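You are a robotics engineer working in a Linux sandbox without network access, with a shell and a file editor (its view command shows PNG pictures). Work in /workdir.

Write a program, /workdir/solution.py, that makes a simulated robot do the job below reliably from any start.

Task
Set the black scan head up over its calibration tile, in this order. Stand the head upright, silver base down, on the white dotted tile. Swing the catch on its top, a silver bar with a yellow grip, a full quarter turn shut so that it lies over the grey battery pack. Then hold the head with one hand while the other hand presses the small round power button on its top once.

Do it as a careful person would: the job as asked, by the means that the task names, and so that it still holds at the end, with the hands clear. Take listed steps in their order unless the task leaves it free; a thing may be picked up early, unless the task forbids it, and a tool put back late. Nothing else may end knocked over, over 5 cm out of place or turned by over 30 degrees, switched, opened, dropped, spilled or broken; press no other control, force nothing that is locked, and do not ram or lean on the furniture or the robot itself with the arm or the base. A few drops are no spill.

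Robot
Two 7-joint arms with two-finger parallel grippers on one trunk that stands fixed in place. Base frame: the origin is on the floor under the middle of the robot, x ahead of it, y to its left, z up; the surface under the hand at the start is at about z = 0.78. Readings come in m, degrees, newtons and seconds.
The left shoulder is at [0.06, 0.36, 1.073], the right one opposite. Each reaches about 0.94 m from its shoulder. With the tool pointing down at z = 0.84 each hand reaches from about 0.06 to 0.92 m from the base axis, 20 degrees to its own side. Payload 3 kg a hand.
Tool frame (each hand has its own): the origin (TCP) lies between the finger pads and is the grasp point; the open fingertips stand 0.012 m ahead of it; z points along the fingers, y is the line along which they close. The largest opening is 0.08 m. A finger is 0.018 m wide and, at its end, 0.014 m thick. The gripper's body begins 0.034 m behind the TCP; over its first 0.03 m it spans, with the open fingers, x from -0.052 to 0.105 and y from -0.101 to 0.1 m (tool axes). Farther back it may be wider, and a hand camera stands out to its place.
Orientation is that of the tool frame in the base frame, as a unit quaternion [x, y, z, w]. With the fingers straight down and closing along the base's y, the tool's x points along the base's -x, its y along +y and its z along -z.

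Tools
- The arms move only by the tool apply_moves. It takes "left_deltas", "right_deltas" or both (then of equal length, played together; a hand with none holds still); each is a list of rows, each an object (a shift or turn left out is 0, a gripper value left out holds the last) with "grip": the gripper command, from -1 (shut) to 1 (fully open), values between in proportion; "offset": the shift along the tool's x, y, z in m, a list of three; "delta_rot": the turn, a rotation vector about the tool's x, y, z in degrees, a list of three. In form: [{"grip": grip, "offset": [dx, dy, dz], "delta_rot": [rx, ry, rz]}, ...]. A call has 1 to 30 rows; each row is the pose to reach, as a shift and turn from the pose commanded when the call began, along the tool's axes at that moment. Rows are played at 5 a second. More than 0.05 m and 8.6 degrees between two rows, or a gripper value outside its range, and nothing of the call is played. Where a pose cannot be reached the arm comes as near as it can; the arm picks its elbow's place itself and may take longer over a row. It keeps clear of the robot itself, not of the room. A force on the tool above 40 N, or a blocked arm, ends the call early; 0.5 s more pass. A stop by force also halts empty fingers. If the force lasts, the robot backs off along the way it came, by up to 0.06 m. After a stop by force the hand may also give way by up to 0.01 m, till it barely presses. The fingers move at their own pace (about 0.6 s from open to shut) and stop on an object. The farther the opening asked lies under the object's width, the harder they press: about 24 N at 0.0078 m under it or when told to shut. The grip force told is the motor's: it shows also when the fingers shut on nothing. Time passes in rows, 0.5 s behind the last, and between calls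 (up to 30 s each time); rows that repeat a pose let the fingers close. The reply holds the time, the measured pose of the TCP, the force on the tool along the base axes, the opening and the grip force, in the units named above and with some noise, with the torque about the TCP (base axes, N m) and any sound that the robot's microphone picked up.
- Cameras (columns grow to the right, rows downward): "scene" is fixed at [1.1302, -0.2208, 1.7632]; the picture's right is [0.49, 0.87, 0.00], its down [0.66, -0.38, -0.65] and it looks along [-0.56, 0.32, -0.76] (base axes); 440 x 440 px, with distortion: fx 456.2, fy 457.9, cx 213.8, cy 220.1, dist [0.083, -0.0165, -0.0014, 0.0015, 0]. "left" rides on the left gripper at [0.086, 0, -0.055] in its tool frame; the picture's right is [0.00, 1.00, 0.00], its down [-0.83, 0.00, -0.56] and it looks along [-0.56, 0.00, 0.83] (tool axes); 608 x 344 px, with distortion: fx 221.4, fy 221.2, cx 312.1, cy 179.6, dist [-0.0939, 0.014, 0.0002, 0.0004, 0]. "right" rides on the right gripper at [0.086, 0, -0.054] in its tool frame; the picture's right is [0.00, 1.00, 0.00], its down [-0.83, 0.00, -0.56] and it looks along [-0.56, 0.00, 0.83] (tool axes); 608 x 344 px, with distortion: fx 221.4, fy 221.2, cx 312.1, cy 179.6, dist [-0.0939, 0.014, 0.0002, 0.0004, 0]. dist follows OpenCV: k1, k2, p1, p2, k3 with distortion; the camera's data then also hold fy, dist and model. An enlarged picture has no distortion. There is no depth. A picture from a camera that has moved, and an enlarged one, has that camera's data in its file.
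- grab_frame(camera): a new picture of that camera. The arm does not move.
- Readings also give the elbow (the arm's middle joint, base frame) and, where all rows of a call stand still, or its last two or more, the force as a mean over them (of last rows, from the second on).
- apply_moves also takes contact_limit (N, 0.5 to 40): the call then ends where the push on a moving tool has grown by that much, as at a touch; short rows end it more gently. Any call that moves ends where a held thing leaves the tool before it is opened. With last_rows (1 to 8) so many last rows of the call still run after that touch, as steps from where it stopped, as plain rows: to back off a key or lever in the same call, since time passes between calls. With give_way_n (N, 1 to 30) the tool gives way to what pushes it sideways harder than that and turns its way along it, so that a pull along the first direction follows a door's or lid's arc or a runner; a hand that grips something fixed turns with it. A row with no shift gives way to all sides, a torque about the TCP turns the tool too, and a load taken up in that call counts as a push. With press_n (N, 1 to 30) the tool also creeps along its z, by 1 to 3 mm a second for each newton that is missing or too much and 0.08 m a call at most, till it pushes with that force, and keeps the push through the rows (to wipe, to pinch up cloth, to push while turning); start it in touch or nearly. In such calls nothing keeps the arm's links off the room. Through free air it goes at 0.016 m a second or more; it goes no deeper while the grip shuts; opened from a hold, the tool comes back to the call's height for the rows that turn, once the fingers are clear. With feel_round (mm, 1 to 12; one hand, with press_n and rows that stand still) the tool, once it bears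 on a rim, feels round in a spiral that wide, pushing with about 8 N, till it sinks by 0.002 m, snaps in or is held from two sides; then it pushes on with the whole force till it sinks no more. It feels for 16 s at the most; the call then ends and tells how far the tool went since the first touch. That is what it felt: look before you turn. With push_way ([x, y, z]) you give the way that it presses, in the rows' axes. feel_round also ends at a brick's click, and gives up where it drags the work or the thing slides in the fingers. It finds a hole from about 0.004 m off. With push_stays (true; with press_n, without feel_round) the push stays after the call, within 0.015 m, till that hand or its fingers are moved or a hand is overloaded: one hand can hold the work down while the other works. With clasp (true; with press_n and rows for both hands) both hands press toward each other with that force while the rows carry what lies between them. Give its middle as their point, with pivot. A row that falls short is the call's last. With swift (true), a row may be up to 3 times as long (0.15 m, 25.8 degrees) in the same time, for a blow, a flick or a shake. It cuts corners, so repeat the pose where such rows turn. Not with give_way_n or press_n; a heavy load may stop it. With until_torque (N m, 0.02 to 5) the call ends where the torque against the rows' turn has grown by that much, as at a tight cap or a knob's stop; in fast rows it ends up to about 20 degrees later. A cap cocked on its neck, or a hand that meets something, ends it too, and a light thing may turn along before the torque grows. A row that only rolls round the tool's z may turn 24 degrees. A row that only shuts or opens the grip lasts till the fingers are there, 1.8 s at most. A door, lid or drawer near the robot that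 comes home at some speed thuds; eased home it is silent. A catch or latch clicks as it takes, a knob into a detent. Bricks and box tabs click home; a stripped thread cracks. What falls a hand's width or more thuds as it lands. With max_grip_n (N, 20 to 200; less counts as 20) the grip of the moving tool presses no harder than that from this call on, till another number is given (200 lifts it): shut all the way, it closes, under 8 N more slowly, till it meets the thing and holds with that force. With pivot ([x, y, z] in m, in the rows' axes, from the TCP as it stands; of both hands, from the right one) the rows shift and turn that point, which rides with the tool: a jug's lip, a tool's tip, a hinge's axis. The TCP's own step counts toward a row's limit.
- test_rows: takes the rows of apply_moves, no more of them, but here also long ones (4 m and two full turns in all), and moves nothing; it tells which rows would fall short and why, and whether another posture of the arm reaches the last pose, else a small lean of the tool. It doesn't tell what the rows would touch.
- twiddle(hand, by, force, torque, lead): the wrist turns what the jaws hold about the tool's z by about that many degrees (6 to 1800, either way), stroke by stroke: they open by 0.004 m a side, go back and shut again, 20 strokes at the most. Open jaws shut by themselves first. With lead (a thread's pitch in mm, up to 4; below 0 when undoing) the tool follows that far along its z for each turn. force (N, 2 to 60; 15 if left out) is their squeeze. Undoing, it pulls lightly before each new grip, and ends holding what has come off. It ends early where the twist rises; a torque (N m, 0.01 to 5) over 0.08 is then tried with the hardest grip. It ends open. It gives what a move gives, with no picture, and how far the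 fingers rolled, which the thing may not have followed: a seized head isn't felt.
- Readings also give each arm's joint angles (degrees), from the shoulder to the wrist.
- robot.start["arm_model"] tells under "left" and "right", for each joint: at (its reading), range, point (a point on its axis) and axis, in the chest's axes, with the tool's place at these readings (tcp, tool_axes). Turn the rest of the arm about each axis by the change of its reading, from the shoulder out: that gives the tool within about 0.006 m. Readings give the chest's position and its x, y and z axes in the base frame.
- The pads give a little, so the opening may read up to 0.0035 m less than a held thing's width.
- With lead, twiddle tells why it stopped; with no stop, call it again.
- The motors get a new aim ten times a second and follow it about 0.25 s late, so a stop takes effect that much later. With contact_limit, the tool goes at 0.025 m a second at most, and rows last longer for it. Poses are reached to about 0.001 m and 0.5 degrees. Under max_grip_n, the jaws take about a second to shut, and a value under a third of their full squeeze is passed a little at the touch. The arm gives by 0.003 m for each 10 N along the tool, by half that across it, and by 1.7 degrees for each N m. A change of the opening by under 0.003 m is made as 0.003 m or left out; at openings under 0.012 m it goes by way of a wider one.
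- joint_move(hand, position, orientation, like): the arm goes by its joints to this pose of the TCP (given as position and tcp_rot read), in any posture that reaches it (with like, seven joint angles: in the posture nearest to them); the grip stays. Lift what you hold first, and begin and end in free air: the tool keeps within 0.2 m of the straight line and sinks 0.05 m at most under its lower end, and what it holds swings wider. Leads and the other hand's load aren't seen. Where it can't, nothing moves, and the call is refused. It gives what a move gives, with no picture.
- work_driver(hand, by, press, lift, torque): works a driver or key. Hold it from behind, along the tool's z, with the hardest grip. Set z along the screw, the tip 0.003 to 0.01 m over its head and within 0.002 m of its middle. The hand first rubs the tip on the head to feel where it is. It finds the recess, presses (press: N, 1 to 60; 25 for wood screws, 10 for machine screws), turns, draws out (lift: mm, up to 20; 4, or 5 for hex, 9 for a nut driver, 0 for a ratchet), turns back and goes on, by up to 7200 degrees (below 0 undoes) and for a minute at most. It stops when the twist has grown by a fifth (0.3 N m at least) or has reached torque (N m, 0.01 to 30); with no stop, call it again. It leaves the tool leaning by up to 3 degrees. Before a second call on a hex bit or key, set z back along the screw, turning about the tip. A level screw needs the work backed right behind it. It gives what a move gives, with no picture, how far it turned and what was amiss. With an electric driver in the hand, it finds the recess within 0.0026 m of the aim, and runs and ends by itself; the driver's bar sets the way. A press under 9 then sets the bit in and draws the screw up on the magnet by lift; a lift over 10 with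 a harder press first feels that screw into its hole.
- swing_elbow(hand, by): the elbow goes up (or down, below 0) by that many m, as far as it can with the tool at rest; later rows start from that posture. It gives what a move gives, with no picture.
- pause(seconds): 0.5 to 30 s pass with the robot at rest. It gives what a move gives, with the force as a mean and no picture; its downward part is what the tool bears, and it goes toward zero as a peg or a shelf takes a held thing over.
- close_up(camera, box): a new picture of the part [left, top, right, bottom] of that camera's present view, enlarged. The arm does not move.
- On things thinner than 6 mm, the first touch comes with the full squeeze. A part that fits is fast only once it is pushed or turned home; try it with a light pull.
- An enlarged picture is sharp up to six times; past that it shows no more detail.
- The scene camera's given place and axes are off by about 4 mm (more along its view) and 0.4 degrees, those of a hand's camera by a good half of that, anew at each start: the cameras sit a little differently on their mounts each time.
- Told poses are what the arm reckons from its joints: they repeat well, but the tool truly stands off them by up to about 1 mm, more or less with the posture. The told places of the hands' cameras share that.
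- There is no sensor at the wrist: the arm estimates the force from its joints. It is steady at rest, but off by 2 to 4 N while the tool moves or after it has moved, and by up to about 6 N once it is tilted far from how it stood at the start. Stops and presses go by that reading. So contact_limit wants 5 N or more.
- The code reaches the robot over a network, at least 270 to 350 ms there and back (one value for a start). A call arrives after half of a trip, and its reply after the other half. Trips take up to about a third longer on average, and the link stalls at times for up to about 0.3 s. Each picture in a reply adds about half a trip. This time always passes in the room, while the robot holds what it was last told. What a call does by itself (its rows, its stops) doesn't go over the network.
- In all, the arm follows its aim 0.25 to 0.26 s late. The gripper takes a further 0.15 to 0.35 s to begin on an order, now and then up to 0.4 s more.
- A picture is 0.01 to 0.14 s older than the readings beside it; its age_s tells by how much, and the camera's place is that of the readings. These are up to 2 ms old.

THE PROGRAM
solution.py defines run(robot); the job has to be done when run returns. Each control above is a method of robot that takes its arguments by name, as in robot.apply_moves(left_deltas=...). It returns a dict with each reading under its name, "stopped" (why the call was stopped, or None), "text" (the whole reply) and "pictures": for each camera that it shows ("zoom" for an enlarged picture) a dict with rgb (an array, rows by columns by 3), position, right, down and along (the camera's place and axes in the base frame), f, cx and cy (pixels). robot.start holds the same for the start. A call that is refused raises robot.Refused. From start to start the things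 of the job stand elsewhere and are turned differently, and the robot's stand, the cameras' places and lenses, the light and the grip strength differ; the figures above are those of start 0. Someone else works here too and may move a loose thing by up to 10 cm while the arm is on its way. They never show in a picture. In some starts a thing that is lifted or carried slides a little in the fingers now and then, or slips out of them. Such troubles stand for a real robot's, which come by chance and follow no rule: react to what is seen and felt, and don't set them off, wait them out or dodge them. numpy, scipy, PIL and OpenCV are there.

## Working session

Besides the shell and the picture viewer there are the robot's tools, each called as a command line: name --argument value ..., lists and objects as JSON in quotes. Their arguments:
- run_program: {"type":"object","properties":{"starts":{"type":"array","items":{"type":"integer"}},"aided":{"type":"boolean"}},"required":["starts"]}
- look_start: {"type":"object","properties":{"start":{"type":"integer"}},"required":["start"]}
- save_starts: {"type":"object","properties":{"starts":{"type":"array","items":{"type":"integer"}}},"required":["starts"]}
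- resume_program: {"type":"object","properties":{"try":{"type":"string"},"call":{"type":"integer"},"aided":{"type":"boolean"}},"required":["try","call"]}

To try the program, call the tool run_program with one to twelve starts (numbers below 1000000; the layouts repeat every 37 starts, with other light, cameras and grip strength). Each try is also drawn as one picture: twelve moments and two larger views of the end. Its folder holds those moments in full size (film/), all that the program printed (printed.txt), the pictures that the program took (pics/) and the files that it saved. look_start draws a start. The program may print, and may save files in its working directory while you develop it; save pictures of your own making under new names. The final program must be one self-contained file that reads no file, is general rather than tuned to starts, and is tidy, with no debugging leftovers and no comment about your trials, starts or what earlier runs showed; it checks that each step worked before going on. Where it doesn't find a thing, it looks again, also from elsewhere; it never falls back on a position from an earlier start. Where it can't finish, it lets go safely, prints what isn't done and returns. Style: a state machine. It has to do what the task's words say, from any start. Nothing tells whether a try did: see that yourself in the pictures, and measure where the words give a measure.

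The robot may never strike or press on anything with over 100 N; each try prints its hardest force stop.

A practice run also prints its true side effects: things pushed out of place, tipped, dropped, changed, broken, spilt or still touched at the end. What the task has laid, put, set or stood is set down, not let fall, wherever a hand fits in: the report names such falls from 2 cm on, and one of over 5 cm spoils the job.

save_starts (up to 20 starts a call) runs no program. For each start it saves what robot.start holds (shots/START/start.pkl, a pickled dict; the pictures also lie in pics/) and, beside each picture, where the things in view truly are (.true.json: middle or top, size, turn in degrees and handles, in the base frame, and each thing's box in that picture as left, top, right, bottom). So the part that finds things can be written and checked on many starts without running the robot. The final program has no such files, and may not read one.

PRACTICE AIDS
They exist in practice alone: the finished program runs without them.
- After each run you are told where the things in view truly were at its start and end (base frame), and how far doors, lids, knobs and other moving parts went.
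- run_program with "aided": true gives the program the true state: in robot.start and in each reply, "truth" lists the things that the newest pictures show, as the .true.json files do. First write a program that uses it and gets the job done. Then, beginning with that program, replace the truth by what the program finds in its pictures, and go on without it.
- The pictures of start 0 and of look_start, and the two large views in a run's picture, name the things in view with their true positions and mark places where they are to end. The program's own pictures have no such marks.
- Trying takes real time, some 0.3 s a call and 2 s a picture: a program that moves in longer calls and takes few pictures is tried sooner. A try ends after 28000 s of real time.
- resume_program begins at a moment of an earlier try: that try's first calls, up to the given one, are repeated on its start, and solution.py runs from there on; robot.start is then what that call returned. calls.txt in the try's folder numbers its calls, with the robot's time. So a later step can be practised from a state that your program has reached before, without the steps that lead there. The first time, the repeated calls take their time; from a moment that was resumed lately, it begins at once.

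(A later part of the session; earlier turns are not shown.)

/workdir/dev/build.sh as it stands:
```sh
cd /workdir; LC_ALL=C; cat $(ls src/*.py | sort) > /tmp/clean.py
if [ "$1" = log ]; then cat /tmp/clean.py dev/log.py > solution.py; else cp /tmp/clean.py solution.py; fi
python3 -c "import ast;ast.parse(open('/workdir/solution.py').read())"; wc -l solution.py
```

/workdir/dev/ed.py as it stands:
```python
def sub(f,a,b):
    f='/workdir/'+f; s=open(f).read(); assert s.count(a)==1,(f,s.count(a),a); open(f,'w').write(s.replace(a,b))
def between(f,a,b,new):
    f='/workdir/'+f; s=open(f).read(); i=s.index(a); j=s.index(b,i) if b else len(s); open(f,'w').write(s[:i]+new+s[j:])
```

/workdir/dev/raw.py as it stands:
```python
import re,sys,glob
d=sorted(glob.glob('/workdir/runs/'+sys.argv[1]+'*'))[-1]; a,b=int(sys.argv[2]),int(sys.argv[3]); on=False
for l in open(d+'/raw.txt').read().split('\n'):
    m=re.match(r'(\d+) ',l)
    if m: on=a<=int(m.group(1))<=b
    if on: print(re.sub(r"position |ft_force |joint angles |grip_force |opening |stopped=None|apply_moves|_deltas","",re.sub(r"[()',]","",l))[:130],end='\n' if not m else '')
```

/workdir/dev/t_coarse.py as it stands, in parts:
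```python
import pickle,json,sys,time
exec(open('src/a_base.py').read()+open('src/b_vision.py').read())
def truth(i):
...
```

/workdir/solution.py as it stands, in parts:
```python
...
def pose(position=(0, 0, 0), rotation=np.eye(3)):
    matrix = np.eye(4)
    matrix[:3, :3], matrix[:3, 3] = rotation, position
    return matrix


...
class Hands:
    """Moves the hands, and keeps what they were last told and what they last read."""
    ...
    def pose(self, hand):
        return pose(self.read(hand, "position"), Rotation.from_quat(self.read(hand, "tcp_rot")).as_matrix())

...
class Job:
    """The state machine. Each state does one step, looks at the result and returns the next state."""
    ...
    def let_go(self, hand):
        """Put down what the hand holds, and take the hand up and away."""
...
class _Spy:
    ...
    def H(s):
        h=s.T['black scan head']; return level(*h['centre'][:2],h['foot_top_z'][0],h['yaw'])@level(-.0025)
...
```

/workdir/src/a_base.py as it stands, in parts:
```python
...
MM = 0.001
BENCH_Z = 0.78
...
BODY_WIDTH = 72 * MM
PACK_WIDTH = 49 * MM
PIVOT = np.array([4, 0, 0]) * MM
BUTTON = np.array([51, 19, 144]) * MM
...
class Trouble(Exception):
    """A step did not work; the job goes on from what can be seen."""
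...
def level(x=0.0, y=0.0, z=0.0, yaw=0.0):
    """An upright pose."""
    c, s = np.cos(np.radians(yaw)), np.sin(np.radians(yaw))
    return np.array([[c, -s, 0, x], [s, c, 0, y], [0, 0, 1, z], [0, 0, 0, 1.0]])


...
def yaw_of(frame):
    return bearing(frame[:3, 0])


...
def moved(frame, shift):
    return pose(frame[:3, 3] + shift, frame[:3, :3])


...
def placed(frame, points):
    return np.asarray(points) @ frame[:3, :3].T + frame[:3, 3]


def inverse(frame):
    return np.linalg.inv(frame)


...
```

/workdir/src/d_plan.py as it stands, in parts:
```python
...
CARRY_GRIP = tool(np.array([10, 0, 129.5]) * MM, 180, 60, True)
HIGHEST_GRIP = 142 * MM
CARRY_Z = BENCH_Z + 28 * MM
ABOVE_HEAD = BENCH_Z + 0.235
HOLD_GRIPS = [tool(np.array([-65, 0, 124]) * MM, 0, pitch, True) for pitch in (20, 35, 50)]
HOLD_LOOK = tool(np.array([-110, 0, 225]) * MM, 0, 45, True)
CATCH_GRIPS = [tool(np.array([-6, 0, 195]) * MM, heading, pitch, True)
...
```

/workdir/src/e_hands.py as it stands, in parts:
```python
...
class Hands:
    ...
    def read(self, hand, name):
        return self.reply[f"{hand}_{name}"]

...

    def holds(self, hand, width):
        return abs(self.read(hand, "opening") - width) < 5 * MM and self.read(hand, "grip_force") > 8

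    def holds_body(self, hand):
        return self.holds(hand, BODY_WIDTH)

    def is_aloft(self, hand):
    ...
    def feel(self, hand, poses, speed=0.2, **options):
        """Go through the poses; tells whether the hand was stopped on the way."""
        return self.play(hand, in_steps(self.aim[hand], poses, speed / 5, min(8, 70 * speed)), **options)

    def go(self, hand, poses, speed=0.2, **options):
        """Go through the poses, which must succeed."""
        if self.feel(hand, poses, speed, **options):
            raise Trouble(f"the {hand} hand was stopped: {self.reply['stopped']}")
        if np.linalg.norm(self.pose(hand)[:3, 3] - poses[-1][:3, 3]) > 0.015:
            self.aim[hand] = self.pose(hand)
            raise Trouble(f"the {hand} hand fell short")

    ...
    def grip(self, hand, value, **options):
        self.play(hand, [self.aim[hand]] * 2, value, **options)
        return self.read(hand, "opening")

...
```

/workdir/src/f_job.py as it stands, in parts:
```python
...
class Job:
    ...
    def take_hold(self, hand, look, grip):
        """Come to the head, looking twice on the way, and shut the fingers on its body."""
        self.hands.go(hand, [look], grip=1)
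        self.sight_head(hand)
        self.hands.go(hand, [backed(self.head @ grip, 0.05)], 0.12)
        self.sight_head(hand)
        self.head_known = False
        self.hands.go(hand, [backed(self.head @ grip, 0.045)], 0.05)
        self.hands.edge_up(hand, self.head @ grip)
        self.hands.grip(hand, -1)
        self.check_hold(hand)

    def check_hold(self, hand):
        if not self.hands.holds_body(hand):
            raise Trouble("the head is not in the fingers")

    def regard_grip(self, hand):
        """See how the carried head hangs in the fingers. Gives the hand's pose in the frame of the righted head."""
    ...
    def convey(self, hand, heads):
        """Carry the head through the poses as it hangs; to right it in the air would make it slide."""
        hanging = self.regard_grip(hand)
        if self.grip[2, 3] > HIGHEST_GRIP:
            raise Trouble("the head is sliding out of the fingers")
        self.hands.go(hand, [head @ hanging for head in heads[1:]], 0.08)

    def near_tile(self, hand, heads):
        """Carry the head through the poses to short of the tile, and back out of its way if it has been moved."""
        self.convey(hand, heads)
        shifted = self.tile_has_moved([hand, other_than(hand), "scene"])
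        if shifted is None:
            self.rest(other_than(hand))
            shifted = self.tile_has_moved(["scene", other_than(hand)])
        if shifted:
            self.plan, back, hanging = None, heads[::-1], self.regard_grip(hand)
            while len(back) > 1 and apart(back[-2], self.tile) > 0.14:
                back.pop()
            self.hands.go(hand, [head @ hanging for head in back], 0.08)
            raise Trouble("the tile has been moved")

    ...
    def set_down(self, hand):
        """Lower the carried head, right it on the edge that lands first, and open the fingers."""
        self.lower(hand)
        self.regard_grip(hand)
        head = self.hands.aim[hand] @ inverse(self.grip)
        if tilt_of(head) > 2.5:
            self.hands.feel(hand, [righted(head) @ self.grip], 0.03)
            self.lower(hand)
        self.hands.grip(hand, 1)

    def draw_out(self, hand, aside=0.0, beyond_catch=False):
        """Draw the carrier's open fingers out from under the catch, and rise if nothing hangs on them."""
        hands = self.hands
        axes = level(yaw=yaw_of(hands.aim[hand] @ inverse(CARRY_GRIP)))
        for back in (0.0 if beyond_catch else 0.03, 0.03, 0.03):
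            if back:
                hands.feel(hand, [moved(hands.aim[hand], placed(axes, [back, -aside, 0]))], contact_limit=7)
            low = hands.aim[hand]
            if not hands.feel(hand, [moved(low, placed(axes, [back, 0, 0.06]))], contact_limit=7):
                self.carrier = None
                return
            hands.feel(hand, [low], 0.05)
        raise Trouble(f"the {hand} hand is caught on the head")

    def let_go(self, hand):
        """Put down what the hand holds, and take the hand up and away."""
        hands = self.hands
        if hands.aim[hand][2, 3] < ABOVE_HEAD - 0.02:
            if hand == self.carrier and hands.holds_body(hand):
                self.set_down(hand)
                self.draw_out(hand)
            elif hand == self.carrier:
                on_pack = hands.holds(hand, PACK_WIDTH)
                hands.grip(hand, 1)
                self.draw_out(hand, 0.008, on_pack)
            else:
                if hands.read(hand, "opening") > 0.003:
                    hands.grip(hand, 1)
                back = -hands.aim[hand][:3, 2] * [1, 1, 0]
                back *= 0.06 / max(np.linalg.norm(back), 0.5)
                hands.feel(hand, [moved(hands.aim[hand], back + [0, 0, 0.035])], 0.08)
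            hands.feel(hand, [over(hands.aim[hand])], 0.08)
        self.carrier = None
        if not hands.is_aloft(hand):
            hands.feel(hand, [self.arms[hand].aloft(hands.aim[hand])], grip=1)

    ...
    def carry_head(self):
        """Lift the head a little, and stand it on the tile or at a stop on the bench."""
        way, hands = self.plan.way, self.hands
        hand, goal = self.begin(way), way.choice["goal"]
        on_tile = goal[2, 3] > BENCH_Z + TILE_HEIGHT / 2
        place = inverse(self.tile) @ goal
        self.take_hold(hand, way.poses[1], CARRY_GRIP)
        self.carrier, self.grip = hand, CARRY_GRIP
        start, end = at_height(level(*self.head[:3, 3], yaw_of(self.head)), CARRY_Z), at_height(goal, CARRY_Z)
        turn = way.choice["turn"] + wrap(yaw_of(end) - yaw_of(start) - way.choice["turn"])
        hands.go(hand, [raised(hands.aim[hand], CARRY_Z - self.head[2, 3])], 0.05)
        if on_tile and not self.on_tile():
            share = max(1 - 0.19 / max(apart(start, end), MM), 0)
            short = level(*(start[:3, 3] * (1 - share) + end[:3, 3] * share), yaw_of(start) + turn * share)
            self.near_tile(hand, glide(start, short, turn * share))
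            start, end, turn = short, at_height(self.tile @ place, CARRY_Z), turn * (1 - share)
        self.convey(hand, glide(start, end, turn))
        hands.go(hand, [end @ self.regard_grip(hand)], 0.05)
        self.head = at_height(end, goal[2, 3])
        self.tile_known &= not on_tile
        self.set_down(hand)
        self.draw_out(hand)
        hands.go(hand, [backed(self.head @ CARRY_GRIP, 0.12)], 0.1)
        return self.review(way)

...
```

View /workdir/runs/051_start300/film.png

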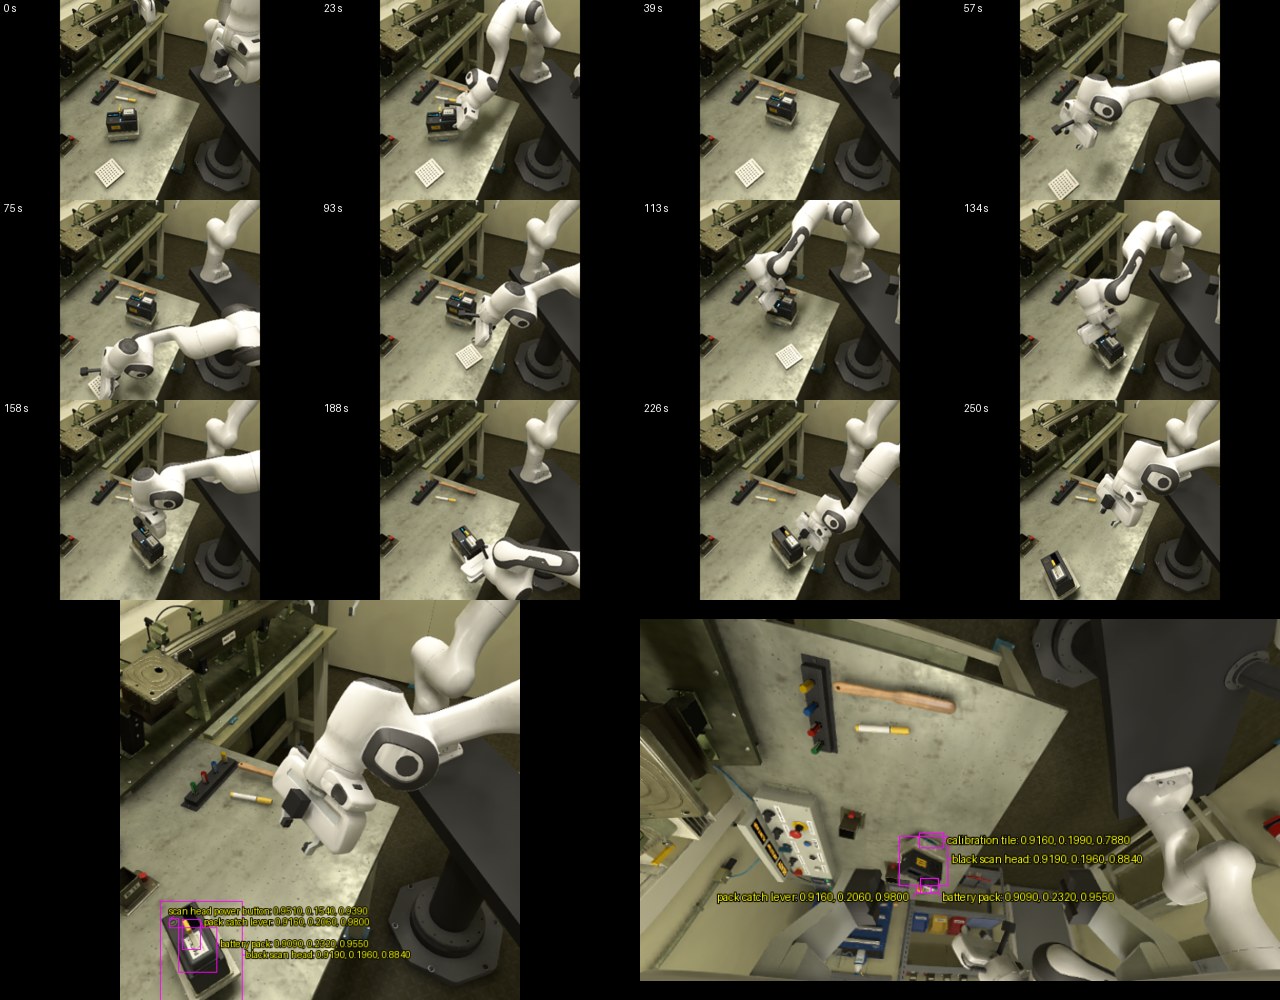

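```bash
cd /workdir; cat > dev/ex33.py <<'EOF'


def run(robot):
    J=Job.__new__(Job); H=J.hands=Hands(robot); hand=J.carrier='left'; J.arms=None
    def tr(tag):
        r=robot.grab_frame(camera='scene'); T={t['name']:t for t in r['truth']}; h=T['black scan head']
        print(tag,h['centre'],h['yaw'],h['tilt'],T.get('pack catch lever',{}).get('now'),T.get('battery pack',{}).get('centre'),H.pose(hand)[:3,3],H.clicks)
    tr('slipped')
    try: J.let_go(hand)
    except TypeError: pass
    except Trouble as e: print(e)
    tr('free')
EOF
sh dev/build.sh; cat dev/ex33.py >> solution.py
```

```text
1704 solution.py
```

resume_program --try "runs/036_start251" --call 36 --aided true

```text
start 251: the program ran to its end; ended at 68 s after 5 calls; force stops 0; side effects: calibration tile was pushed out of place; picture: runs/052_start251/film.png
truly, at the start (base frame, m): black scan head middle [0.383, -0.115, 0.868], turned -142.0 degrees; calibration tile middle [0.921, 0.211, 0.788], turned 48.0 degrees; pack catch lever middle [0.374, -0.106, 0.964], turned to 90.0 degrees (shut 0.0, open 90.0); scan head power button middle [0.357, -0.16, 0.923], slid to -0.0 (shut 0.0, open 0.002); battery pack middle [0.413, -0.092, 0.939], turned -142.0 degrees
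truly, at the end (base frame, m): black scan head middle [0.399, -0.106, 0.868], turned -109.0 degrees; calibration tile middle [0.729, 0.296, 0.788], turned 66.0 degrees; pack catch lever middle [0.389, -0.099, 0.964], turned to 67.4 degrees (shut 0.0, open 90.0); scan head power button middle [0.401, -0.158, 0.923], slid to -0.0 (shut 0.0, open 0.002); battery pack middle [0.41, -0.07, 0.941], turned -109.0 degrees; wire brush middle [0.506, -0.371, 0.8], turned 139.0 degrees; marker pen middle [0.601, -0.318, 0.789], turned 147.0 degrees
truly, parts that move: pack catch lever turns from 0 (shut) to 90 (open) degrees: 90 at the start, 66.1 to 90 on the way, 67.4 at the end; scan head power button slides from 0 (shut) to 2 (open) mm: -0 at the start, -0 to -0 on the way, -0 at the end; reset button slides from 0 (shut) to 4 (open) mm: -0 at the start, -0 to -0 on the way, -0 at the end; hatch down button slides from 0 (shut) to 4 (open) mm: -0 at the start, -0 to -0 on the way, -0 at the end
slipped [0.408, -0.104, 0.873] -111.0 6 66.1 [0.427, -0.066, 0.943] [ 0.4205 -0.077   0.955 ] 0
free [0.399, -0.106, 0.868] -109.0 0 67.4 [0.41, -0.07, 0.941] [ 0.4204 -0.0759  1.0124] 0
```

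```bash
cd /workdir; grep -l "left the tool" runs/*/raw.txt; grep -l "left the tool\|sliding out\|not in the fingers" runs/*/printed.txt; ls -d runs/*_start* | wc -l; for s in 251 300 302 303 327; do grep -h "held\|carry_head" runs/051_start$s/log.txt | cut -c1-90; done; cat dev/fault.py | head -50; cat dev/faults.sh; grep -n "def held_head" -A22 src/b_vision.py
```

```text
runs/022_start52/raw.txt
runs/023_start72/raw.txt
runs/028_start60/raw.txt
runs/028_start68/raw.txt
runs/032_start227/raw.txt
runs/032_start251/raw.txt
runs/036_start251/raw.txt
runs/007_start34/printed.txt
runs/021_start44/printed.txt
runs/022_start52/printed.txt
runs/023_start72/printed.txt
runs/028_start60/printed.txt
runs/028_start68/printed.txt
runs/032_start227/printed.txt
runs/032_start251/printed.txt
runs/036_start251/printed.txt
140
22 carry_head ('left', 1.0) t=36 real 48
34   held True [ 11.8  -0.5 132.1] tilt 4.4 False 23.3
42   held True [1.280e+01 1.000e-01 1.316e+02] tilt 5.9 False 24.3
44   held True [ 13.   -1.2 131.1] tilt 5.6 False 24.0
48   held True [1.26e+01 1.00e-01 1.32e+02] tilt 4.9 False 24.0
52 carry_head ('right', 1.0) t=96 real 144
64   held True [ 10.6   0.  129.3] tilt 0.2 False 39.3
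67   held True [ 1.040e+01 -1.000e-01  1.291e+02] tilt 0.6 False 38.4
69   held True [ 10.9   0.7 129.1] tilt 1.0 False 38.9
73   held True [1.040e+01 1.000e-01 1.294e+02] tilt 0.7 False 39.1
3 carry_head ('left', 1.0) t=0 real 10
15   held True [  9.    0.2 127.1] tilt 0.5 False 45.2
17   held True [  9.    0.  128.1] tilt 0.5 False 44.4
21   held True [  9.2  -0.6 128.1] tilt 0.4 False 45.2
44 carry_head ('left', 1.0) t=76 real 128
55   held True [  9.3  -0.4 128. ] tilt 0.5 False 44.4
62   held True [ 10.   -0.5 128.1] tilt 2.3 False 44.6
64   held True [  9.   -0.6 128.7] tilt 2.2 False 44.2
68   held True [  9.1  -0.5 128.5] tilt 1.9 False 45.2
3 carry_head ('right', 1.0) t=0 real 9
15   held True [ 10.6  -0.5 128.3] tilt 0.4 False 42.7
18   held True [ 10.8   0.3 128. ] tilt 1.0 False 42.6
20   held True [ 10.9  -0.2 128.1] tilt 1.3 False 42.7
24   held True [1.110e+01 1.000e-01 1.281e+02] tilt 1.0 False 43.1
3 carry_head ('right', 1.0) t=0 real 12
15   held True [ 11.2  -0.3 129.3] tilt 4.3 False 25.0
17   held True [ 12.3  -0.4 131.1] tilt 4.4 False 25.0
21   held True [ 12.2  -0.2 130.9] tilt 4.4 False 24.3
51 carry_head ('left', 1.0) t=86 real 147
63   held True [ 10.7   0.4 128.4] tilt 1.6 False 24.9
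66   held True [ 11.    0.4 128.9] tilt 2.2 False 25.3
68   held True [ 11.1  -0.  128.7] tilt 2.7 False 24.5
72   held True [ 10.7   0.  128.8] tilt 2.5 False 24.9

# ---- fault injection (dev only)
FAULTS={}
_run=run
_Job=Job
class Job(_Job):
    def __init__(s,robot):
        _Job.__init__(s,robot); s.fired=False
        x=int(round(robot.T['black scan head']['centre'][0]*1000)); y=int(round(robot.T['black scan head']['centre'][1]*1000))
        s.fault=FAULTS.get((x,y),('none',)); print('FAULT',s.fault)
        go=s.hands.go
        def go2(hand,poses,*a,**k):
            if s.fault[0]=='drop' and not s.fired and s.carrier:
                fine=in_steps(s.hands.aim[hand],poses,.003,2)
                for i,p in enumerate(fine):
                    if apart(p@inverse(CARRY_GRIP),s.tile)<s.fault[1]:
                        s.fired=True; go(hand,fine[:i+1:8]+[p],*a,**k); s.hands.grip(hand,1); raise Trouble('injected drop')
            return go(hand,poses,*a,**k)
        s.hands.go=go2
    def survey(s):
        r=_Job.survey(s); f=s.fault
        if not s.fired and f[0]=='head': s.fired=True; s.head=moved(s.head,[f[1],f[2],0])@level(yaw=f[3])
        if not s.fired and f[0]=='tile': s.fired=True; s.tile=s.home=moved(s.tile,[f[1],f[2],0])@level(yaw=f[3])
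        return r
    def review(s,way):
        r=_Job.review(s,way); f=s.fault
        if not s.fired and s.on_tile() and (f[0]=='placed' or f[0]=='shut' and s.latched):
            s.fired=True; D=moved(s.tile,[f[1],f[2],0])@level(yaw=f[3])@inverse(s.tile); s.head=D@s.head; s.tile=D@s.tile; s.home=D@s.home
        return r
# usage: sh dev/faults.sh "{start: fault,...}"
cd /workdir; sh dev/build.sh log; cat dev/fault.py >> solution.py
python3 - "$1" >> solution.py <<'P'
import sys,json
for st,f in eval(sys.argv[1]).items():
    T={t['name']:t for c in ('scene','left','right') for t in json.load(open(f'/workdir/shots/{st%37}/pics/000_{c}.true.json'))['things']}
    c=T['black scan head']['centre']; print('FAULTS[(%d,%d)]=%r'%(round(c[0]*1000),round(c[1]*1000),f))
P
tail -n 12 solution.py | grep FAULTS
321:def held_head(view, guess, angle):
322-    """The pose of the head in the fingers, where it may have slipped or swung; or None."""
323-    head = best_of(sharpest(view, stood_at(view, guess, guess[2, 3] + rise) @ SHIFTS, angle)
324-                   for rise in np.arange(-16, 5, 4) * MM)
325-    head, share = fit_head(view, fit_head(view, head, angle, FREE)[0], angle, FREE)
326-    return head if share > 0.8 else None
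327-
328-
329-def fit_tile(view, guess):
330-    """The tile's pose near a guess, and the share of its dots that the picture bears out.
331-
332-    The dots fit as well when they are shifted or turned onto each other; the rim decides.
333-    """
334-    edges = np.vstack([TILE_EDGES, TILE_RIM])
335-    trials = fit_edges(view, TILE_EDGES, guess, FLAT, (3 * MM, 2 * MM))[0] @ TILE_LOOKALIKES
336-    best = trials[np.clip(contrasts(view, edges, trials), -0.1, 0.1).mean(1).argmax()]
337-    tile, misses = fit_edges(view, edges, best, FLAT, (2 * MM,))
338-    return tile, np.mean(misses[:len(TILE_EDGES)] < 1.1 * MM)
339-
340-
341-def mount_error(view, hand):
342-    """How far a hand's camera sits off its told place, in its own axes, from the open fingers' dark pads."""
343-    trials = hand @ PAD_PLANE @ np.array([pose(shift) for shift in grid(*[np.arange(-8, 8.1, 1)] * 3)])
```

```bash
cd /workdir; for r in 022_start52 023_start72 028_start60 028_start68 032_start227 032_start251; do echo "== $r"; n=$(grep "left the tool" runs/$r/raw.txt | head -1 | cut -d' ' -f1); python3 dev/raw.py $r $((n-2)) $((n+5)) | sed 's/stopped=stopped in//; s/; the comm.*    \[\[/ [[/' | cut -c1-170; grep -A6 TROUBLE runs/$r/log.txt | head -9 | cut -c1-140; tail -4 runs/$r/printed.txt | grep -c "^Done"; done
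```

```text
== 022_start52
14  {right: 3}     [[0.7336 -0.1117 0.939] [0.7 -2.9 -15.4] 0.0739 28.5 [26.6 39.1 0.2 82.9 -33.9 63.8 -71.2]]
16  {right: 10}  row 7 right hand: the held thing left the tool [[0.6614 -0.1134 0.9432] [1.4 -3.2 -0.4] 0.0535 27.4 [30.5 32.6 -0.8 91.6 -29.7 71.6 -52.4]]
17 joint_move {hand: left}     [[0.3605 0.4694 1.3734] [-0.1 0.0 -0.5] 0.0801 0.0 [-11.0 -34.1 -5.1 105.5 -3.0 108.2 4.2]]
18  {right: 2}     [[0.6614 -0.1132 0.9429] [0.9 -3.4 3.8] 0.0801 0.0 [30.5 32.6 -0.8 91.6 -29.7 71.6 -52.4]]
19  {right: 8}     [[0.6536 -0.0535 1.0136] [0.3 -1.7 1.2] 0.0801 0.0 [34.2 33.5 1.1 79.4 -27.8 84.0 -53.3]]
20  {right: 4}     [[0.6112 -0.0761 1.1587] [-2.4 -2.4 1.3] 0.0801 0.1 [34.8 20.4 2.0 79.0 -27.5 96.5 -58.4]]
16   TROUBLE the right hand was stopped: stopped in row 7 (right hand): the held thing left the tool; the commanded pose is now the measured
16 recover  t=30 real 49
20 survey  t=38 real 67
24   tile left ('d0.92', '-3,2,0 0.1')
26   tile right None
28   head left ('d0.93', '-3,1,0 -0.0', 'tilt 0', 54.0, True) (0, 60.5)
28 drag_tile ('left', 1.0) t=38 real 97
4
== 023_start72
12  {right: 2 contact_limit: 8}     [[0.4682 -0.0758 0.9099] [0.1 0.1 2.5] 0.08 0.1 [-9.4 11.7 37.0 133.8 32.2 46.3 57.8]]
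13  {right: 2}     [[0.4684 -0.076 0.9099] [-0.4 -0.3 2.6] 0.0739 20.2 [-9.5 11.7 37.0 133.8 32.2 46.3 57.8]]
14  {right: 3}  row 3 right hand: the held thing left the tool [[0.4693 -0.0764 0.9404] [0.1 -1.0 -0.5] 0.0632 18.9 [-10.1 6.7 37.3 134.0 34.9 49.4 56.8]]
15 joint_move {hand: left}     [[0.3605 0.4693 1.3728] [-0.8 0.9 0.0] 0.08 0.0 [-10.7 -33.8 -5.3 105.4 -3.0 108.6 4.1]]
16  {right: 2}     [[0.4695 -0.0763 0.9404] [0.7 0.5 0.3] 0.08 0.1 [-10.0 7.0 37.2 133.6 34.3 49.9 57.6]]
17  {right: 8}     [[0.5018 -0.1257 1.01] [0.0 0.4 -17.1] 0.08 0.0 [-14.0 0.1 32.9 128.7 33.0 62.7 55.3]]
18  {right: 4}     [[0.5036 -0.1265 1.1552] [0.3 -1.4 -16.5] 0.08 0.1 [-14.4 -8.4 29.6 115.7 32.7 82.7 62.0]]
14   TROUBLE the right hand was stopped: stopped in row 3 (right hand): the held thing left the tool; the commanded pose is now the measured
14 recover  t=24 real 27
18 survey  t=33 real 38
22   tile left ('d0.87', '-1,0,-0 0.3')
23   tile right ('d0.50', '0,2,0 0.2')
25   head left None (22, 90.0)
29   head right None (23, 90.0)
1
== 028_start60
42  {right: 2 contact_limit: 8}     [[0.5786 -0.1491 0.9099] [-0.6 2.6 -0.9] 0.0801 0.1 [8.7 24.3 7.0 109.4 22.3 67.4 39.5]]
43  {right: 2}     [[0.5791 -0.1493 0.91] [0.0 2.4 -0.8] 0.0741 36.6 [8.7 24.3 7.0 109.3 22.1 67.5 39.4]]
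44  {right: 3}  row 3 right hand: the held thing left the tool [[0.5811 -0.1494 0.9392] [0.2 2.7 -0.1] 0.0616 33.2 [8.1 21.3 7.2 109.4 23.2 69.3 39.3]]
45 joint_move {hand: left}     [[0.3607 0.4692 1.3734] [-0.8 0.1 -0.3] 0.0801 0.0 [-10.6 -34.1 -5.3 105.6 -3.0 108.2 3.9]]
46  {right: 2}     [[0.5812 -0.1494 0.9392] [-0.6 1.7 0.0] 0.0796 0.0 [8.4 21.6 7.1 108.9 22.4 69.8 39.8]]
47  {right: 1 contact_limit: 7}     [[0.5996 -0.1741 0.9392] [-0.6 2.6 -0.1] 0.0796 0.0 [6.8 23.5 6.0 105.6 21.4 71.9 38.1]]
48  {right: 2 contact_limit: 7}     [[0.6246 -0.191 0.9993] [-1.0 1.6 -0.5] 0.0796 0.0 [5.3 22.9 5.1 97.3 20.1 81.1 39.4]]
49  {right: 1}     [[0.6243 -0.191 1.0149] [-1.3 1.7 -1.1] 0.0796 0.2 [5.2 22.0 5.1 96.2 20.0 83.0 40.0]]
44   TROUBLE the right hand was stopped: stopped in row 3 (right hand): the held thing left the tool; the commanded pose is now the measured
44 recover  t=82 real 143
50 survey  t=94 real 159
54   tile left ('d0.93', '-2,5,-0 0.2')
55   tile right ('d0.50', '-1,1,0 0.3')
56   head left ('d0.93', '1,-4,0 0.6', 'tilt 0', 90.0, True) (0, 89.0)
56 carry_head ('right', 1.0) t=94 real 169
4
== 028_start68
83  {left: 2 contact_limit: 8}     [[0.4925 0.1524 0.9096] [1.3 -0.4 2.9] 0.08 0.1 [23.1 18.3 2.8 116.9 -1.2 74.8 0.6]]
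84  {left: 2}     [[0.4927 0.1521 0.9098] [1.4 -2.4 3.1] 0.0741 22.2 [23.1 18.3 2.9 116.9 -1.1 74.7 0.5]]
85  {left: 3}  row 3 left hand: the held thing left the tool [[0.4945 0.1524 0.9417] [0.1 0.2 0.5] 0.0534 23.6 [22.9 15.6 3.0 115.6 -1.1 78.6 0.4]]
86 joint_move {hand: right}     [[0.3605 -0.4696 1.3728] [-1.1 0.5 -1.0] 0.08 0.1 [-10.6 -34.0 -5.3 105.5 -3.0 108.4 4.1]]
87  {left: 2}     [[0.4946 0.1524 0.9418] [0.5 0.0 1.5] 0.08 0.1 [22.9 15.6 3.0 115.5 -1.1 78.6 0.4]]
88  {left: 1 contact_limit: 7}     [[0.518 0.1315 0.9418] [1.7 0.7 0.5] 0.08 0.1 [23.4 20.3 3.4 108.4 -1.0 81.1 1.2]]
89  {left: 2 contact_limit: 7}     [[0.5452 0.1193 1.0015] [-1.1 1.4 0.9] 0.08 0.1 [23.3 21.3 3.5 97.5 -1.0 91.0 1.2]]
90  {left: 1}     [[0.5454 0.1183 1.0145] [0.8 0.4 0.5] 0.08 0.0 [23.3 20.7 3.6 96.5 -1.0 92.6 1.2]]
60   TROUBLE the head is not in the fingers
60 recover  t=104 real 195
66 survey  t=119 real 213
70   tile left ('d0.51', '0,1,0 0.4')
72   tile right None
74   head left ('d0.47', '1,0,0 0.6', 'tilt 0', 70.0, True) (0, 70.5)
74 carry_head ('left', 1.0) t=119 real 225
--
85   TROUBLE the left hand was stopped: stopped in row 3 (left hand): the held thing left the tool; the commanded pose is now the measured o
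4
== 032_start227
14  {left: 3}     [[0.6482 0.1269 0.9362] [1.5 -0.6 -16.5] 0.0738 41.0 [14.9 22.2 1.3 111.5 40.6 47.5 73.0]]
16  {left: 6}  row 6 left hand: the held thing left the tool [[0.5989 0.0677 0.9483] [0.3 0.2 1.4] 0.0522 40.9 [16.7 23.1 5.0 106.6 31.2 61.3 60.7]]
17 joint_move {hand: right}     [[0.3608 -0.4694 1.373] [0.1 -0.8 -1.1] 0.0801 0.2 [-10.8 -34.0 -5.1 105.6 -3.2 108.2 4.0]]
18  {left: 2}     [[0.5999 0.0685 0.9485] [3.9 0.2 1.9] 0.0801 0.0 [16.6 22.8 5.0 107.2 31.7 60.3 60.3]]
19  {left: 1 contact_limit: 7}     [[0.6211 0.0888 0.9462] [-0.4 -0.5 0.7] 0.0801 0.0 [14.9 25.0 4.1 103.9 31.0 62.2 58.6]]
20  {left: 2 contact_limit: 7}  row 1 left hand: the force on the tool changed by as much as was asked [[0.6221 0.09 0.9479] [1.6 -0.2 -3.4] 0.0801 0.1 [14.9 25.0 4.0 103
21  {left: 1}     [[0.6217 0.0884 0.9482] [1.0 1.2 -3.1] 0.0801 0.0 [15.0 25.3 4.1 102.9 30.3 63.5 59.0]]
16   TROUBLE the left hand was stopped: stopped in row 6 (left hand): the held thing left the tool; the commanded pose is now the measured o
16 recover  t=52 real 78
28 survey  t=73 real 105
32   tile left ('d0.57', array([0.941, 0.093, 0.78 ]))
33   tile right ('d1.06', array([0.934, 0.087, 0.78 ]))
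35   head left ('d0.47', array([0.617, 0.081, 0.78 ]), 'tilt 0', 86.0, True) False
35 carry_head ('left', 0.25) t=73 real 149
--
68   TROUBLE the left hand fell short
4
== 032_start251
120  {right: 2 contact_limit: 8}     [[0.6578 0.1123 0.91] [-0.3 -2.6 0.1] 0.0799 0.0 [12.9 45.0 33.3 90.1 -65.7 39.4 -104.0]]
121  {right: 2}     [[0.6578 0.112 0.9099] [-0.4 -2.9 0.0] 0.0739 24.0 [12.9 45.0 33.3 90.1 -65.8 39.4 -104.0]]
122  {right: 3}  row 3 right hand: the held thing left the tool [[0.6577 0.1133 0.9401] [-2.4 -1.3 -0.1] 0.0533 24.0 [12.0 42.3 34.6 90.7 -63.6 40.4 -105.7]]
123 joint_move {hand: left}     [[0.3605 0.4695 1.3726] [1.5 -0.5 -1.3] 0.0799 0.0 [-10.3 -34.0 -5.7 105.6 -2.9 108.3 4.2]]
124  {right: 2}     [[0.6583 0.1124 0.9399] [0.1 -3.4 1.9] 0.0799 0.0 [11.9 42.2 34.6 90.8 -63.6 40.2 -105.7]]
125  {right: 1 contact_limit: 7}     [[0.6273 0.1173 0.9397] [1.1 -2.0 -0.5] 0.0799 0.0 [12.5 38.9 34.8 95.9 -64.4 39.5 -101.8]]
126  {right: 2 contact_limit: 7}     [[0.5974 0.1145 0.9997] [-0.2 -1.9 -0.1] 0.0799 0.0 [9.6 30.0 39.1 101.4 -58.2 41.9 -104.4]]
127  {right: 1}     [[0.5979 0.1142 1.0145] [0.4 -2.8 0.0] 0.0799 0.1 [9.0 28.9 39.9 101.1 -56.4 42.8 -105.9]]
109   TROUBLE the left arm cannot go that way: left hand would fall short: row 13, 14, 15, 16, 17, 18, 19, 20 (row 13: joint 2, 7 at its end
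109 recover  t=184 real 214
109 carry_head ('left', 1.0) t=184 real 214
111   TROUBLE the left arm cannot go that way: left hand would fall short: row 13, 14, 15, 16, 17, 18, 19, 20 (row 13: joint 2, 7 at its end
111 recover  t=185 real 216
111 carry_head ('right', 1.0) t=185 real 217
116   head right ('d0.32', array([0.669, 0.113, 0.78 ]), 'tilt 0', 2.0, True) False
118   head right ('d0.26', array([0.668, 0.113, 0.78 ]), 'tilt 0', 0.0, True) False
122   TROUBLE the right hand was stopped: stopped in row 3 (right hand): the held thing left the tool; the commanded pose is now the measure
1
```

```bash
cd /workdir; python3 - <<'EOF'
exec(open('dev/ed.py').read())
between('src/f_job.py',"    def draw_out(","    def let_go(",'''    def draw_out(self, hand, aside=0.0):
        """Draw the carrier's open fingers out from under the catch, and rise if nothing hangs on them."""
        hands = self.hands
        axes = level(yaw=yaw_of(hands.aim[hand] @ inverse(CARRY_GRIP)))
        for _ in range(3):
            hands.feel(hand, [moved(hands.aim[hand], placed(axes, [0.03, -aside, 0]))], contact_limit=7)
            low = hands.aim[hand]
            if not hands.feel(hand, [moved(low, placed(axes, [0.03, 0, 0.06]))], contact_limit=7):
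                self.carrier = None
                return
            hands.feel(hand, [low], 0.05)
        raise Trouble(f"the {hand} hand is caught on the head")

''')
sub('src/f_job.py','''                on_pack = hands.holds(hand, PACK_WIDTH)
                hands.grip(hand, 1)
                self.draw_out(hand, 0.008, on_pack)
''','''                hands.grip(hand, 1)
                self.draw_out(hand, 0.008)
''')
sub('src/e_hands.py','''    def holds(self, hand, width):
        return abs(self.read(hand, "opening") - width) < 5 * MM and self.read(hand, "grip_force") > 8

    def holds_body(self, hand):
        return self.holds(hand, BODY_WIDTH)
''','''    def holds_body(self, hand):
        return abs(self.read(hand, "opening") - BODY_WIDTH) < 5 * MM and self.read(hand, "grip_force") > 8
''')
sub('src/a_base.py',"PACK_WIDTH = 49 * MM\n","")
sub('src/d_plan.py',"CARRY_Z = BENCH_Z + 28 * MM\n",'''CARRY_Z = BENCH_Z + 28 * MM
CARRY_SPEED = 0.035  # slow, so that the hand does not drag the head along if that slips out
BODY_SQUEEZE = 0.45  # holds the body with full force, but is too wide to seize the pack
''')
sub('src/f_job.py','''        self.hands.grip(hand, -1)
        self.check_hold(hand)''','''        self.hands.grip(hand, BODY_SQUEEZE)
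        self.check_hold(hand)''')
sub('src/f_job.py',"for head in heads[1:]], 0.08)","for head in heads[1:]], CARRY_SPEED)")
sub('src/f_job.py',"for head in back], 0.08)","for head in back], CARRY_SPEED)")
sub('src/f_job.py',"hands.go(hand, [end @ self.regard_grip(hand)], 0.05)","hands.go(hand, [end @ self.regard_grip(hand)], CARRY_SPEED)")
EOF
sh dev/build.sh log
```

```text
1756 solution.py
```

run_program --starts '[52,72,60,68,227,251,44,34]' --aided true

```text
start 52: the program ran to its end; ended at 192 s after 110 calls; force stops 0; side effects: none; picture: runs/053_start52/film.png
truly, at the start (base frame, m): black scan head middle [0.737, -0.121, 0.868], turned 115.0 degrees; calibration tile middle [0.807, 0.059, 0.788], turned 82.0 degrees; pack catch lever middle [0.748, -0.114, 0.964], turned to 90.0 degrees (shut 0.0, open 90.0); scan head power button middle [0.699, -0.084, 0.923], slid to -0.0 (shut 0.0, open 0.002); battery pack middle [0.753, -0.155, 0.939], turned 115.0 degrees
truly, at the end (base frame, m): black scan head middle [0.78, 0.062, 0.884], turned 98.0 degrees; calibration tile middle [0.78, 0.058, 0.788], turned 82.0 degrees; pack catch lever middle [0.782, 0.051, 0.98], turned to 0.0 degrees (shut 0.0, open 90.0); scan head power button middle [0.755, 0.107, 0.939], slid to -0.0 (shut 0.0, open 0.002); battery pack middle [0.785, 0.024, 0.955], turned 98.0 degrees; marker pen middle [0.707, -0.283, 0.789], turned 147.0 degrees
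truly, parts that move: pack catch lever turns from 0 (shut) to 90 (open) degrees: 90 at the start, -0 to 90 on the way, 0 at the end; scan head power button slides from 0 (shut) to 2 (open) mm: -0 at the start, -0 to 1.4 on the way, -0 at the end; emergency stop button slides from 0 (shut) to 8 (open) mm: 0 at the start, 0 to 0 on the way, 0 at the end
Done: the head stands on the tile
Done: the catch is shut
Done: the power button was pressed
Done: the tile is in its place

start 72: the program ran to its end; ended at 173 s after 103 calls; force stops 1, the hardest at 40 N; side effects: none; picture: runs/053_start72/film.png
truly, at the start (base frame, m): black scan head middle [0.464, -0.069, 0.868], turned -55.0 degrees; calibration tile middle [0.646, -0.014, 0.788], turned -98.0 degrees; pack catch lever middle [0.455, -0.077, 0.964], turned to 90.0 degrees (shut 0.0, open 90.0); scan head power button middle [0.507, -0.097, 0.923], slid to -0.0 (shut 0.0, open 0.002); battery pack middle [0.442, -0.037, 0.939], turned -55.0 degrees
truly, at the end (base frame, m): black scan head middle [0.648, -0.017, 0.884], turned -83.0 degrees; calibration tile middle [0.646, -0.014, 0.788], turned -98.0 degrees; pack catch lever middle [0.647, -0.007, 0.98], turned to 0.0 degrees (shut 0.0, open 90.0); scan head power button middle [0.673, -0.063, 0.939], slid to -0.0 (shut 0.0, open 0.002); battery pack middle [0.644, 0.02, 0.955], turned -83.0 degrees
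truly, parts that move: pack catch lever turns from 0 (shut) to 90 (open) degrees: 90 at the start, -0 to 90 on the way, 0 at the end; scan head power button slides from 0 (shut) to 2 (open) mm: -0 at the start, -0 to 1.4 on the way, -0 at the end
carry_head: the right hand was stopped: stopped in row 4 (right hand): the force on the tool passed its limit at 40 N (the readings are from after the stop); the commanded pose is now the measured one
Done: the head stands on the tile
Done: the catch is shut
Done: the power button was pressed
Done: the tile is in its place

start 60: the program ran to its end; ended at 207 s after 116 calls; force stops 0; side effects: none; picture: runs/053_start60/film.png
truly, at the start (base frame, m): black scan head middle [0.634, -0.022, 0.868], turned -7.0 degrees; calibration tile middle [0.865, -0.002, 0.788], turned 130.0 degrees; pack catch lever middle [0.634, -0.035, 0.964], turned to 90.0 degrees (shut 0.0, open 90.0); scan head power button middle [0.685, -0.009, 0.923], slid to -0.0 (shut 0.0, open 0.002); battery pack middle [0.597, -0.017, 0.939], turned -7.0 degrees
truly, at the end (base frame, m): black scan head middle [0.86, -0.01, 0.884], turned -67.0 degrees; calibration tile middle [0.863, -0.005, 0.788], turned 112.0 degrees; pack catch lever middle [0.856, 0.0, 0.98], turned to 0.0 degrees (shut 0.0, open 90.0); scan head power button middle [0.897, -0.047, 0.939], slid to -0.0 (shut 0.0, open 0.002); battery pack middle [0.845, 0.024, 0.955], turned -67.0 degrees
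truly, parts that move: pack catch lever turns from 0 (shut) to 90 (open) degrees: 90 at the start, -0 to 90 on the way, 0 at the end; scan head power button slides from 0 (shut) to 2 (open) mm: -0 at the start, -0 to 1.5 on the way, -0 at the end; emergency stop button slides from 0 (shut) to 8 (open) mm: 0 at the start, 0 to 0 on the way, 0 at the end; reset button slides from 0 (shut) to 4 (open) mm: -0 at the start, -0 to -0 on the way, -0 at the end; hatch down button slides from 0 (shut) to 4 (open) mm: -0 at the start, -0 to -0 on the way, -0 at the end
Done: the head stands on the tile
Done: the catch is shut
Done: the power button was pressed
Done: the tile is in its place

start 68: the program ran to its end; ended at 532 s after 312 calls; force stops 1, the hardest at 40 N; side effects: none; picture: runs/053_start68/film.png
truly, at the start (base frame, m): black scan head middle [0.435, 0.24, 0.868], turned -47.0 degrees; calibration tile middle [0.691, 0.525, 0.788], turned 170.0 degrees; pack catch lever middle [0.427, 0.231, 0.964], turned to 90.0 degrees (shut 0.0, open 90.0); scan head power button middle [0.482, 0.218, 0.923], slid to -0.0 (shut 0.0, open 0.002); battery pack middle [0.409, 0.268, 0.939], turned -47.0 degrees
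truly, at the end (base frame, m): black scan head middle [0.696, 0.525, 0.884], turned -27.0 degrees; calibration tile middle [0.692, 0.525, 0.788], turned 153.0 degrees; pack catch lever middle [0.686, 0.53, 0.98], turned to 0.0 degrees (shut 0.0, open 90.0); scan head power button middle [0.748, 0.52, 0.939], slid to -0.0 (shut 0.0, open 0.002); battery pack middle [0.662, 0.542, 0.955], turned -27.0 degrees; marker pen middle [0.75, 0.2, 0.789], turned -168.0 degrees
truly, parts that move: pack catch lever turns from 0 (shut) to 90 (open) degrees: 90 at the start, -0 to 90 on the way, 0 at the end; scan head power button slides from 0 (shut) to 2 (open) mm: -0 at the start, -0 to 1.5 on the way, -0 at the end; emergency stop button slides from 0 (shut) to 8 (open) mm: 0 at the start, 0 to 0 on the way, 0 at the end; reset button slides from 0 (shut) to 4 (open) mm: -0 at the start, -0 to -0 on the way, -0 at the end
carry_head: the head is not in the fingers
carry_head: the head is not in the fingers
carry_head: the left hand was stopped: stopped in row 3 (left hand): the force on the tool passed its limit at 40 N (the readings are from after the stop); the commanded pose is now the measured one
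carry_head: the left hand was stopped: stopped in row 18 (left hand): the held thing left the tool; the commanded pose is now the measured one
carry_head: the head is not in the fingers
Done: the head stands on the tile
Done: the catch is shut
Done: the power button was pressed
Done: the tile is in its place

start 227: the program ran to its end; ended at 284 s after 162 calls; force stops 0; side effects: none; picture: runs/053_start227/film.png
truly, at the start (base frame, m): black scan head middle [0.646, 0.12, 0.868], turned 85.0 degrees; calibration tile middle [0.938, 0.095, 0.788], turned 136.0 degrees; pack catch lever middle [0.658, 0.12, 0.964], turned to 90.0 degrees (shut 0.0, open 90.0); scan head power button middle [0.631, 0.169, 0.923], slid to -0.0 (shut 0.0, open 0.002); battery pack middle [0.643, 0.082, 0.939], turned 85.0 degrees
truly, at the end (base frame, m): black scan head middle [0.882, 0.179, 0.884], turned 56.0 degrees; calibration tile middle [0.881, 0.176, 0.788], turned 145.0 degrees; pack catch lever middle [0.876, 0.17, 0.98], turned to 0.0 degrees (shut 0.0, open 90.0); scan head power button middle [0.893, 0.23, 0.939], slid to -0.0 (shut 0.0, open 0.002); battery pack middle [0.86, 0.148, 0.955], turned 56.0 degrees
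truly, parts that move: pack catch lever turns from 0 (shut) to 90 (open) degrees: 90 at the start, -0 to 90 on the way, 0 at the end; scan head power button slides from 0 (shut) to 2 (open) mm: -0 at the start, -0 to 1.4 on the way, -0 at the end; emergency stop button slides from 0 (shut) to 8 (open) mm: 0 at the start, 0 to 0 on the way, 0 at the end; reset button slides from 0 (shut) to 4 (open) mm: -0 at the start, -0 to -0 on the way, -0 at the end; hatch down button slides from 0 (shut) to 4 (open) mm: -0 at the start, -0 to -0 on the way, -0 at the end
drag_tile: the fingers did not meet the tile
Done: the head stands on the tile
Done: the catch is shut
Done: the power button was pressed
Done: the tile is in its place

start 251: the program ran to its end; ended at 210 s after 111 calls; force stops 0; side effects: none; picture: runs/053_start251/film.png
truly, at the start (base frame, m): black scan head middle [0.383, -0.115, 0.868], turned -142.0 degrees; calibration tile middle [0.921, 0.211, 0.788], turned 48.0 degrees; pack catch lever middle [0.374, -0.106, 0.964], turned to 90.0 degrees (shut 0.0, open 90.0); scan head power button middle [0.357, -0.16, 0.923], slid to -0.0 (shut 0.0, open 0.002); battery pack middle [0.413, -0.092, 0.939], turned -142.0 degrees
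truly, at the end (base frame, m): black scan head middle [0.919, 0.218, 0.884], turned 66.0 degrees; calibration tile middle [0.92, 0.215, 0.788], turned 65.0 degrees; pack catch lever middle [0.914, 0.208, 0.98], turned to 0.0 degrees (shut 0.0, open 90.0); scan head power button middle [0.921, 0.27, 0.939], slid to -0.0 (shut 0.0, open 0.002); battery pack middle [0.903, 0.184, 0.955], turned 66.0 degrees
truly, parts that move: pack catch lever turns from 0 (shut) to 90 (open) degrees: 90 at the start, -0 to 90 on the way, 0 at the end; scan head power button slides from 0 (shut) to 2 (open) mm: -0 at the start, -0 to 1.5 on the way, -0 at the end; parts scale tare button slides from 0 (shut) to 2 (open) mm: -0 at the start, -0 to -0 on the way, -0 at the end; reset button slides from 0 (shut) to 4 (open) mm: -0 at the start, -0 to -0 on the way, -0 at the end; hatch down button slides from 0 (shut) to 4 (open) mm: -0 at the start, -0 to -0 on the way, -0 at the end
Done: the head stands on the tile
Done: the catch is shut
Done: the power button was pressed
Done: the tile is in its place

start 44: the program ran to its end; ended at 167 s after 88 calls; force stops 0; side effects: none; picture: runs/053_start44/film.png
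truly, at the start (base frame, m): black scan head middle [0.47, -0.096, 0.868], turned -75.0 degrees; calibration tile middle [0.666, 0.122, 0.788], turned -21.0 degrees; pack catch lever middle [0.458, -0.1, 0.964], turned to 90.0 degrees (shut 0.0, open 90.0); scan head power button middle [0.501, -0.137, 0.923], slid to -0.0 (shut 0.0, open 0.002); battery pack middle [0.46, -0.059, 0.939], turned -75.0 degrees; wire brush middle [0.576, -0.371, 0.8], turned 139.0 degrees; marker pen middle [0.672, -0.318, 0.789], turned 147.0 degrees
truly, at the end (base frame, m): black scan head middle [0.666, 0.123, 0.884], turned -111.0 degrees; calibration tile middle [0.666, 0.122, 0.788], turned -21.0 degrees; pack catch lever middle [0.67, 0.133, 0.98], turned to 0.0 degrees (shut 0.0, open 90.0); scan head power button middle [0.666, 0.07, 0.939], slid to -0.0 (shut 0.0, open 0.002); battery pack middle [0.68, 0.158, 0.955], turned -111.0 degrees
truly, parts that move: pack catch lever turns from 0 (shut) to 90 (open) degrees: 90 at the start, -0 to 90 on the way, 0 at the end; scan head power button slides from 0 (shut) to 2 (open) mm: -0 at the start, -0 to 1.5 on the way, -0 at the end
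Done: the head stands on the tile
Done: the catch is shut
Done: the power button was pressed
Done: the tile is in its place

start 34: the program ran to its end; ended at 145 s after 82 calls; force stops 0; side effects: none; picture: runs/053_start34/film.png
truly, at the start (base frame, m): black scan head middle [0.524, -0.005, 0.868], turned 71.0 degrees; calibration tile middle [0.791, 0.134, 0.788], turned -43.0 degrees; pack catch lever middle [0.536, -0.007, 0.964], turned to 90.0 degrees (shut 0.0, open 90.0); scan head power button middle [0.521, 0.047, 0.923], slid to -0.0 (shut 0.0, open 0.002); battery pack middle [0.511, -0.041, 0.939], turned 71.0 degrees
truly, at the end (base frame, m): black scan head middle [0.768, 0.144, 0.884], turned 77.0 degrees; calibration tile middle [0.765, 0.141, 0.788], turned -44.0 degrees; pack catch lever middle [0.765, 0.133, 0.98], turned to 0.0 degrees (shut 0.0, open 90.0); scan head power button middle [0.761, 0.196, 0.939], slid to -0.0 (shut 0.0, open 0.002); battery pack middle [0.759, 0.107, 0.955], turned 77.0 degrees
truly, parts that move: pack catch lever turns from 0 (shut) to 90 (open) degrees: 90 at the start, -0 to 90 on the way, 0 at the end; scan head power button slides from 0 (shut) to 2 (open) mm: -0 at the start, -0 to 1.5 on the way, -0 at the end
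Done: the head stands on the tile
Done: the catch is shut
Done: the power button was pressed
Done: the tile is in its place
```

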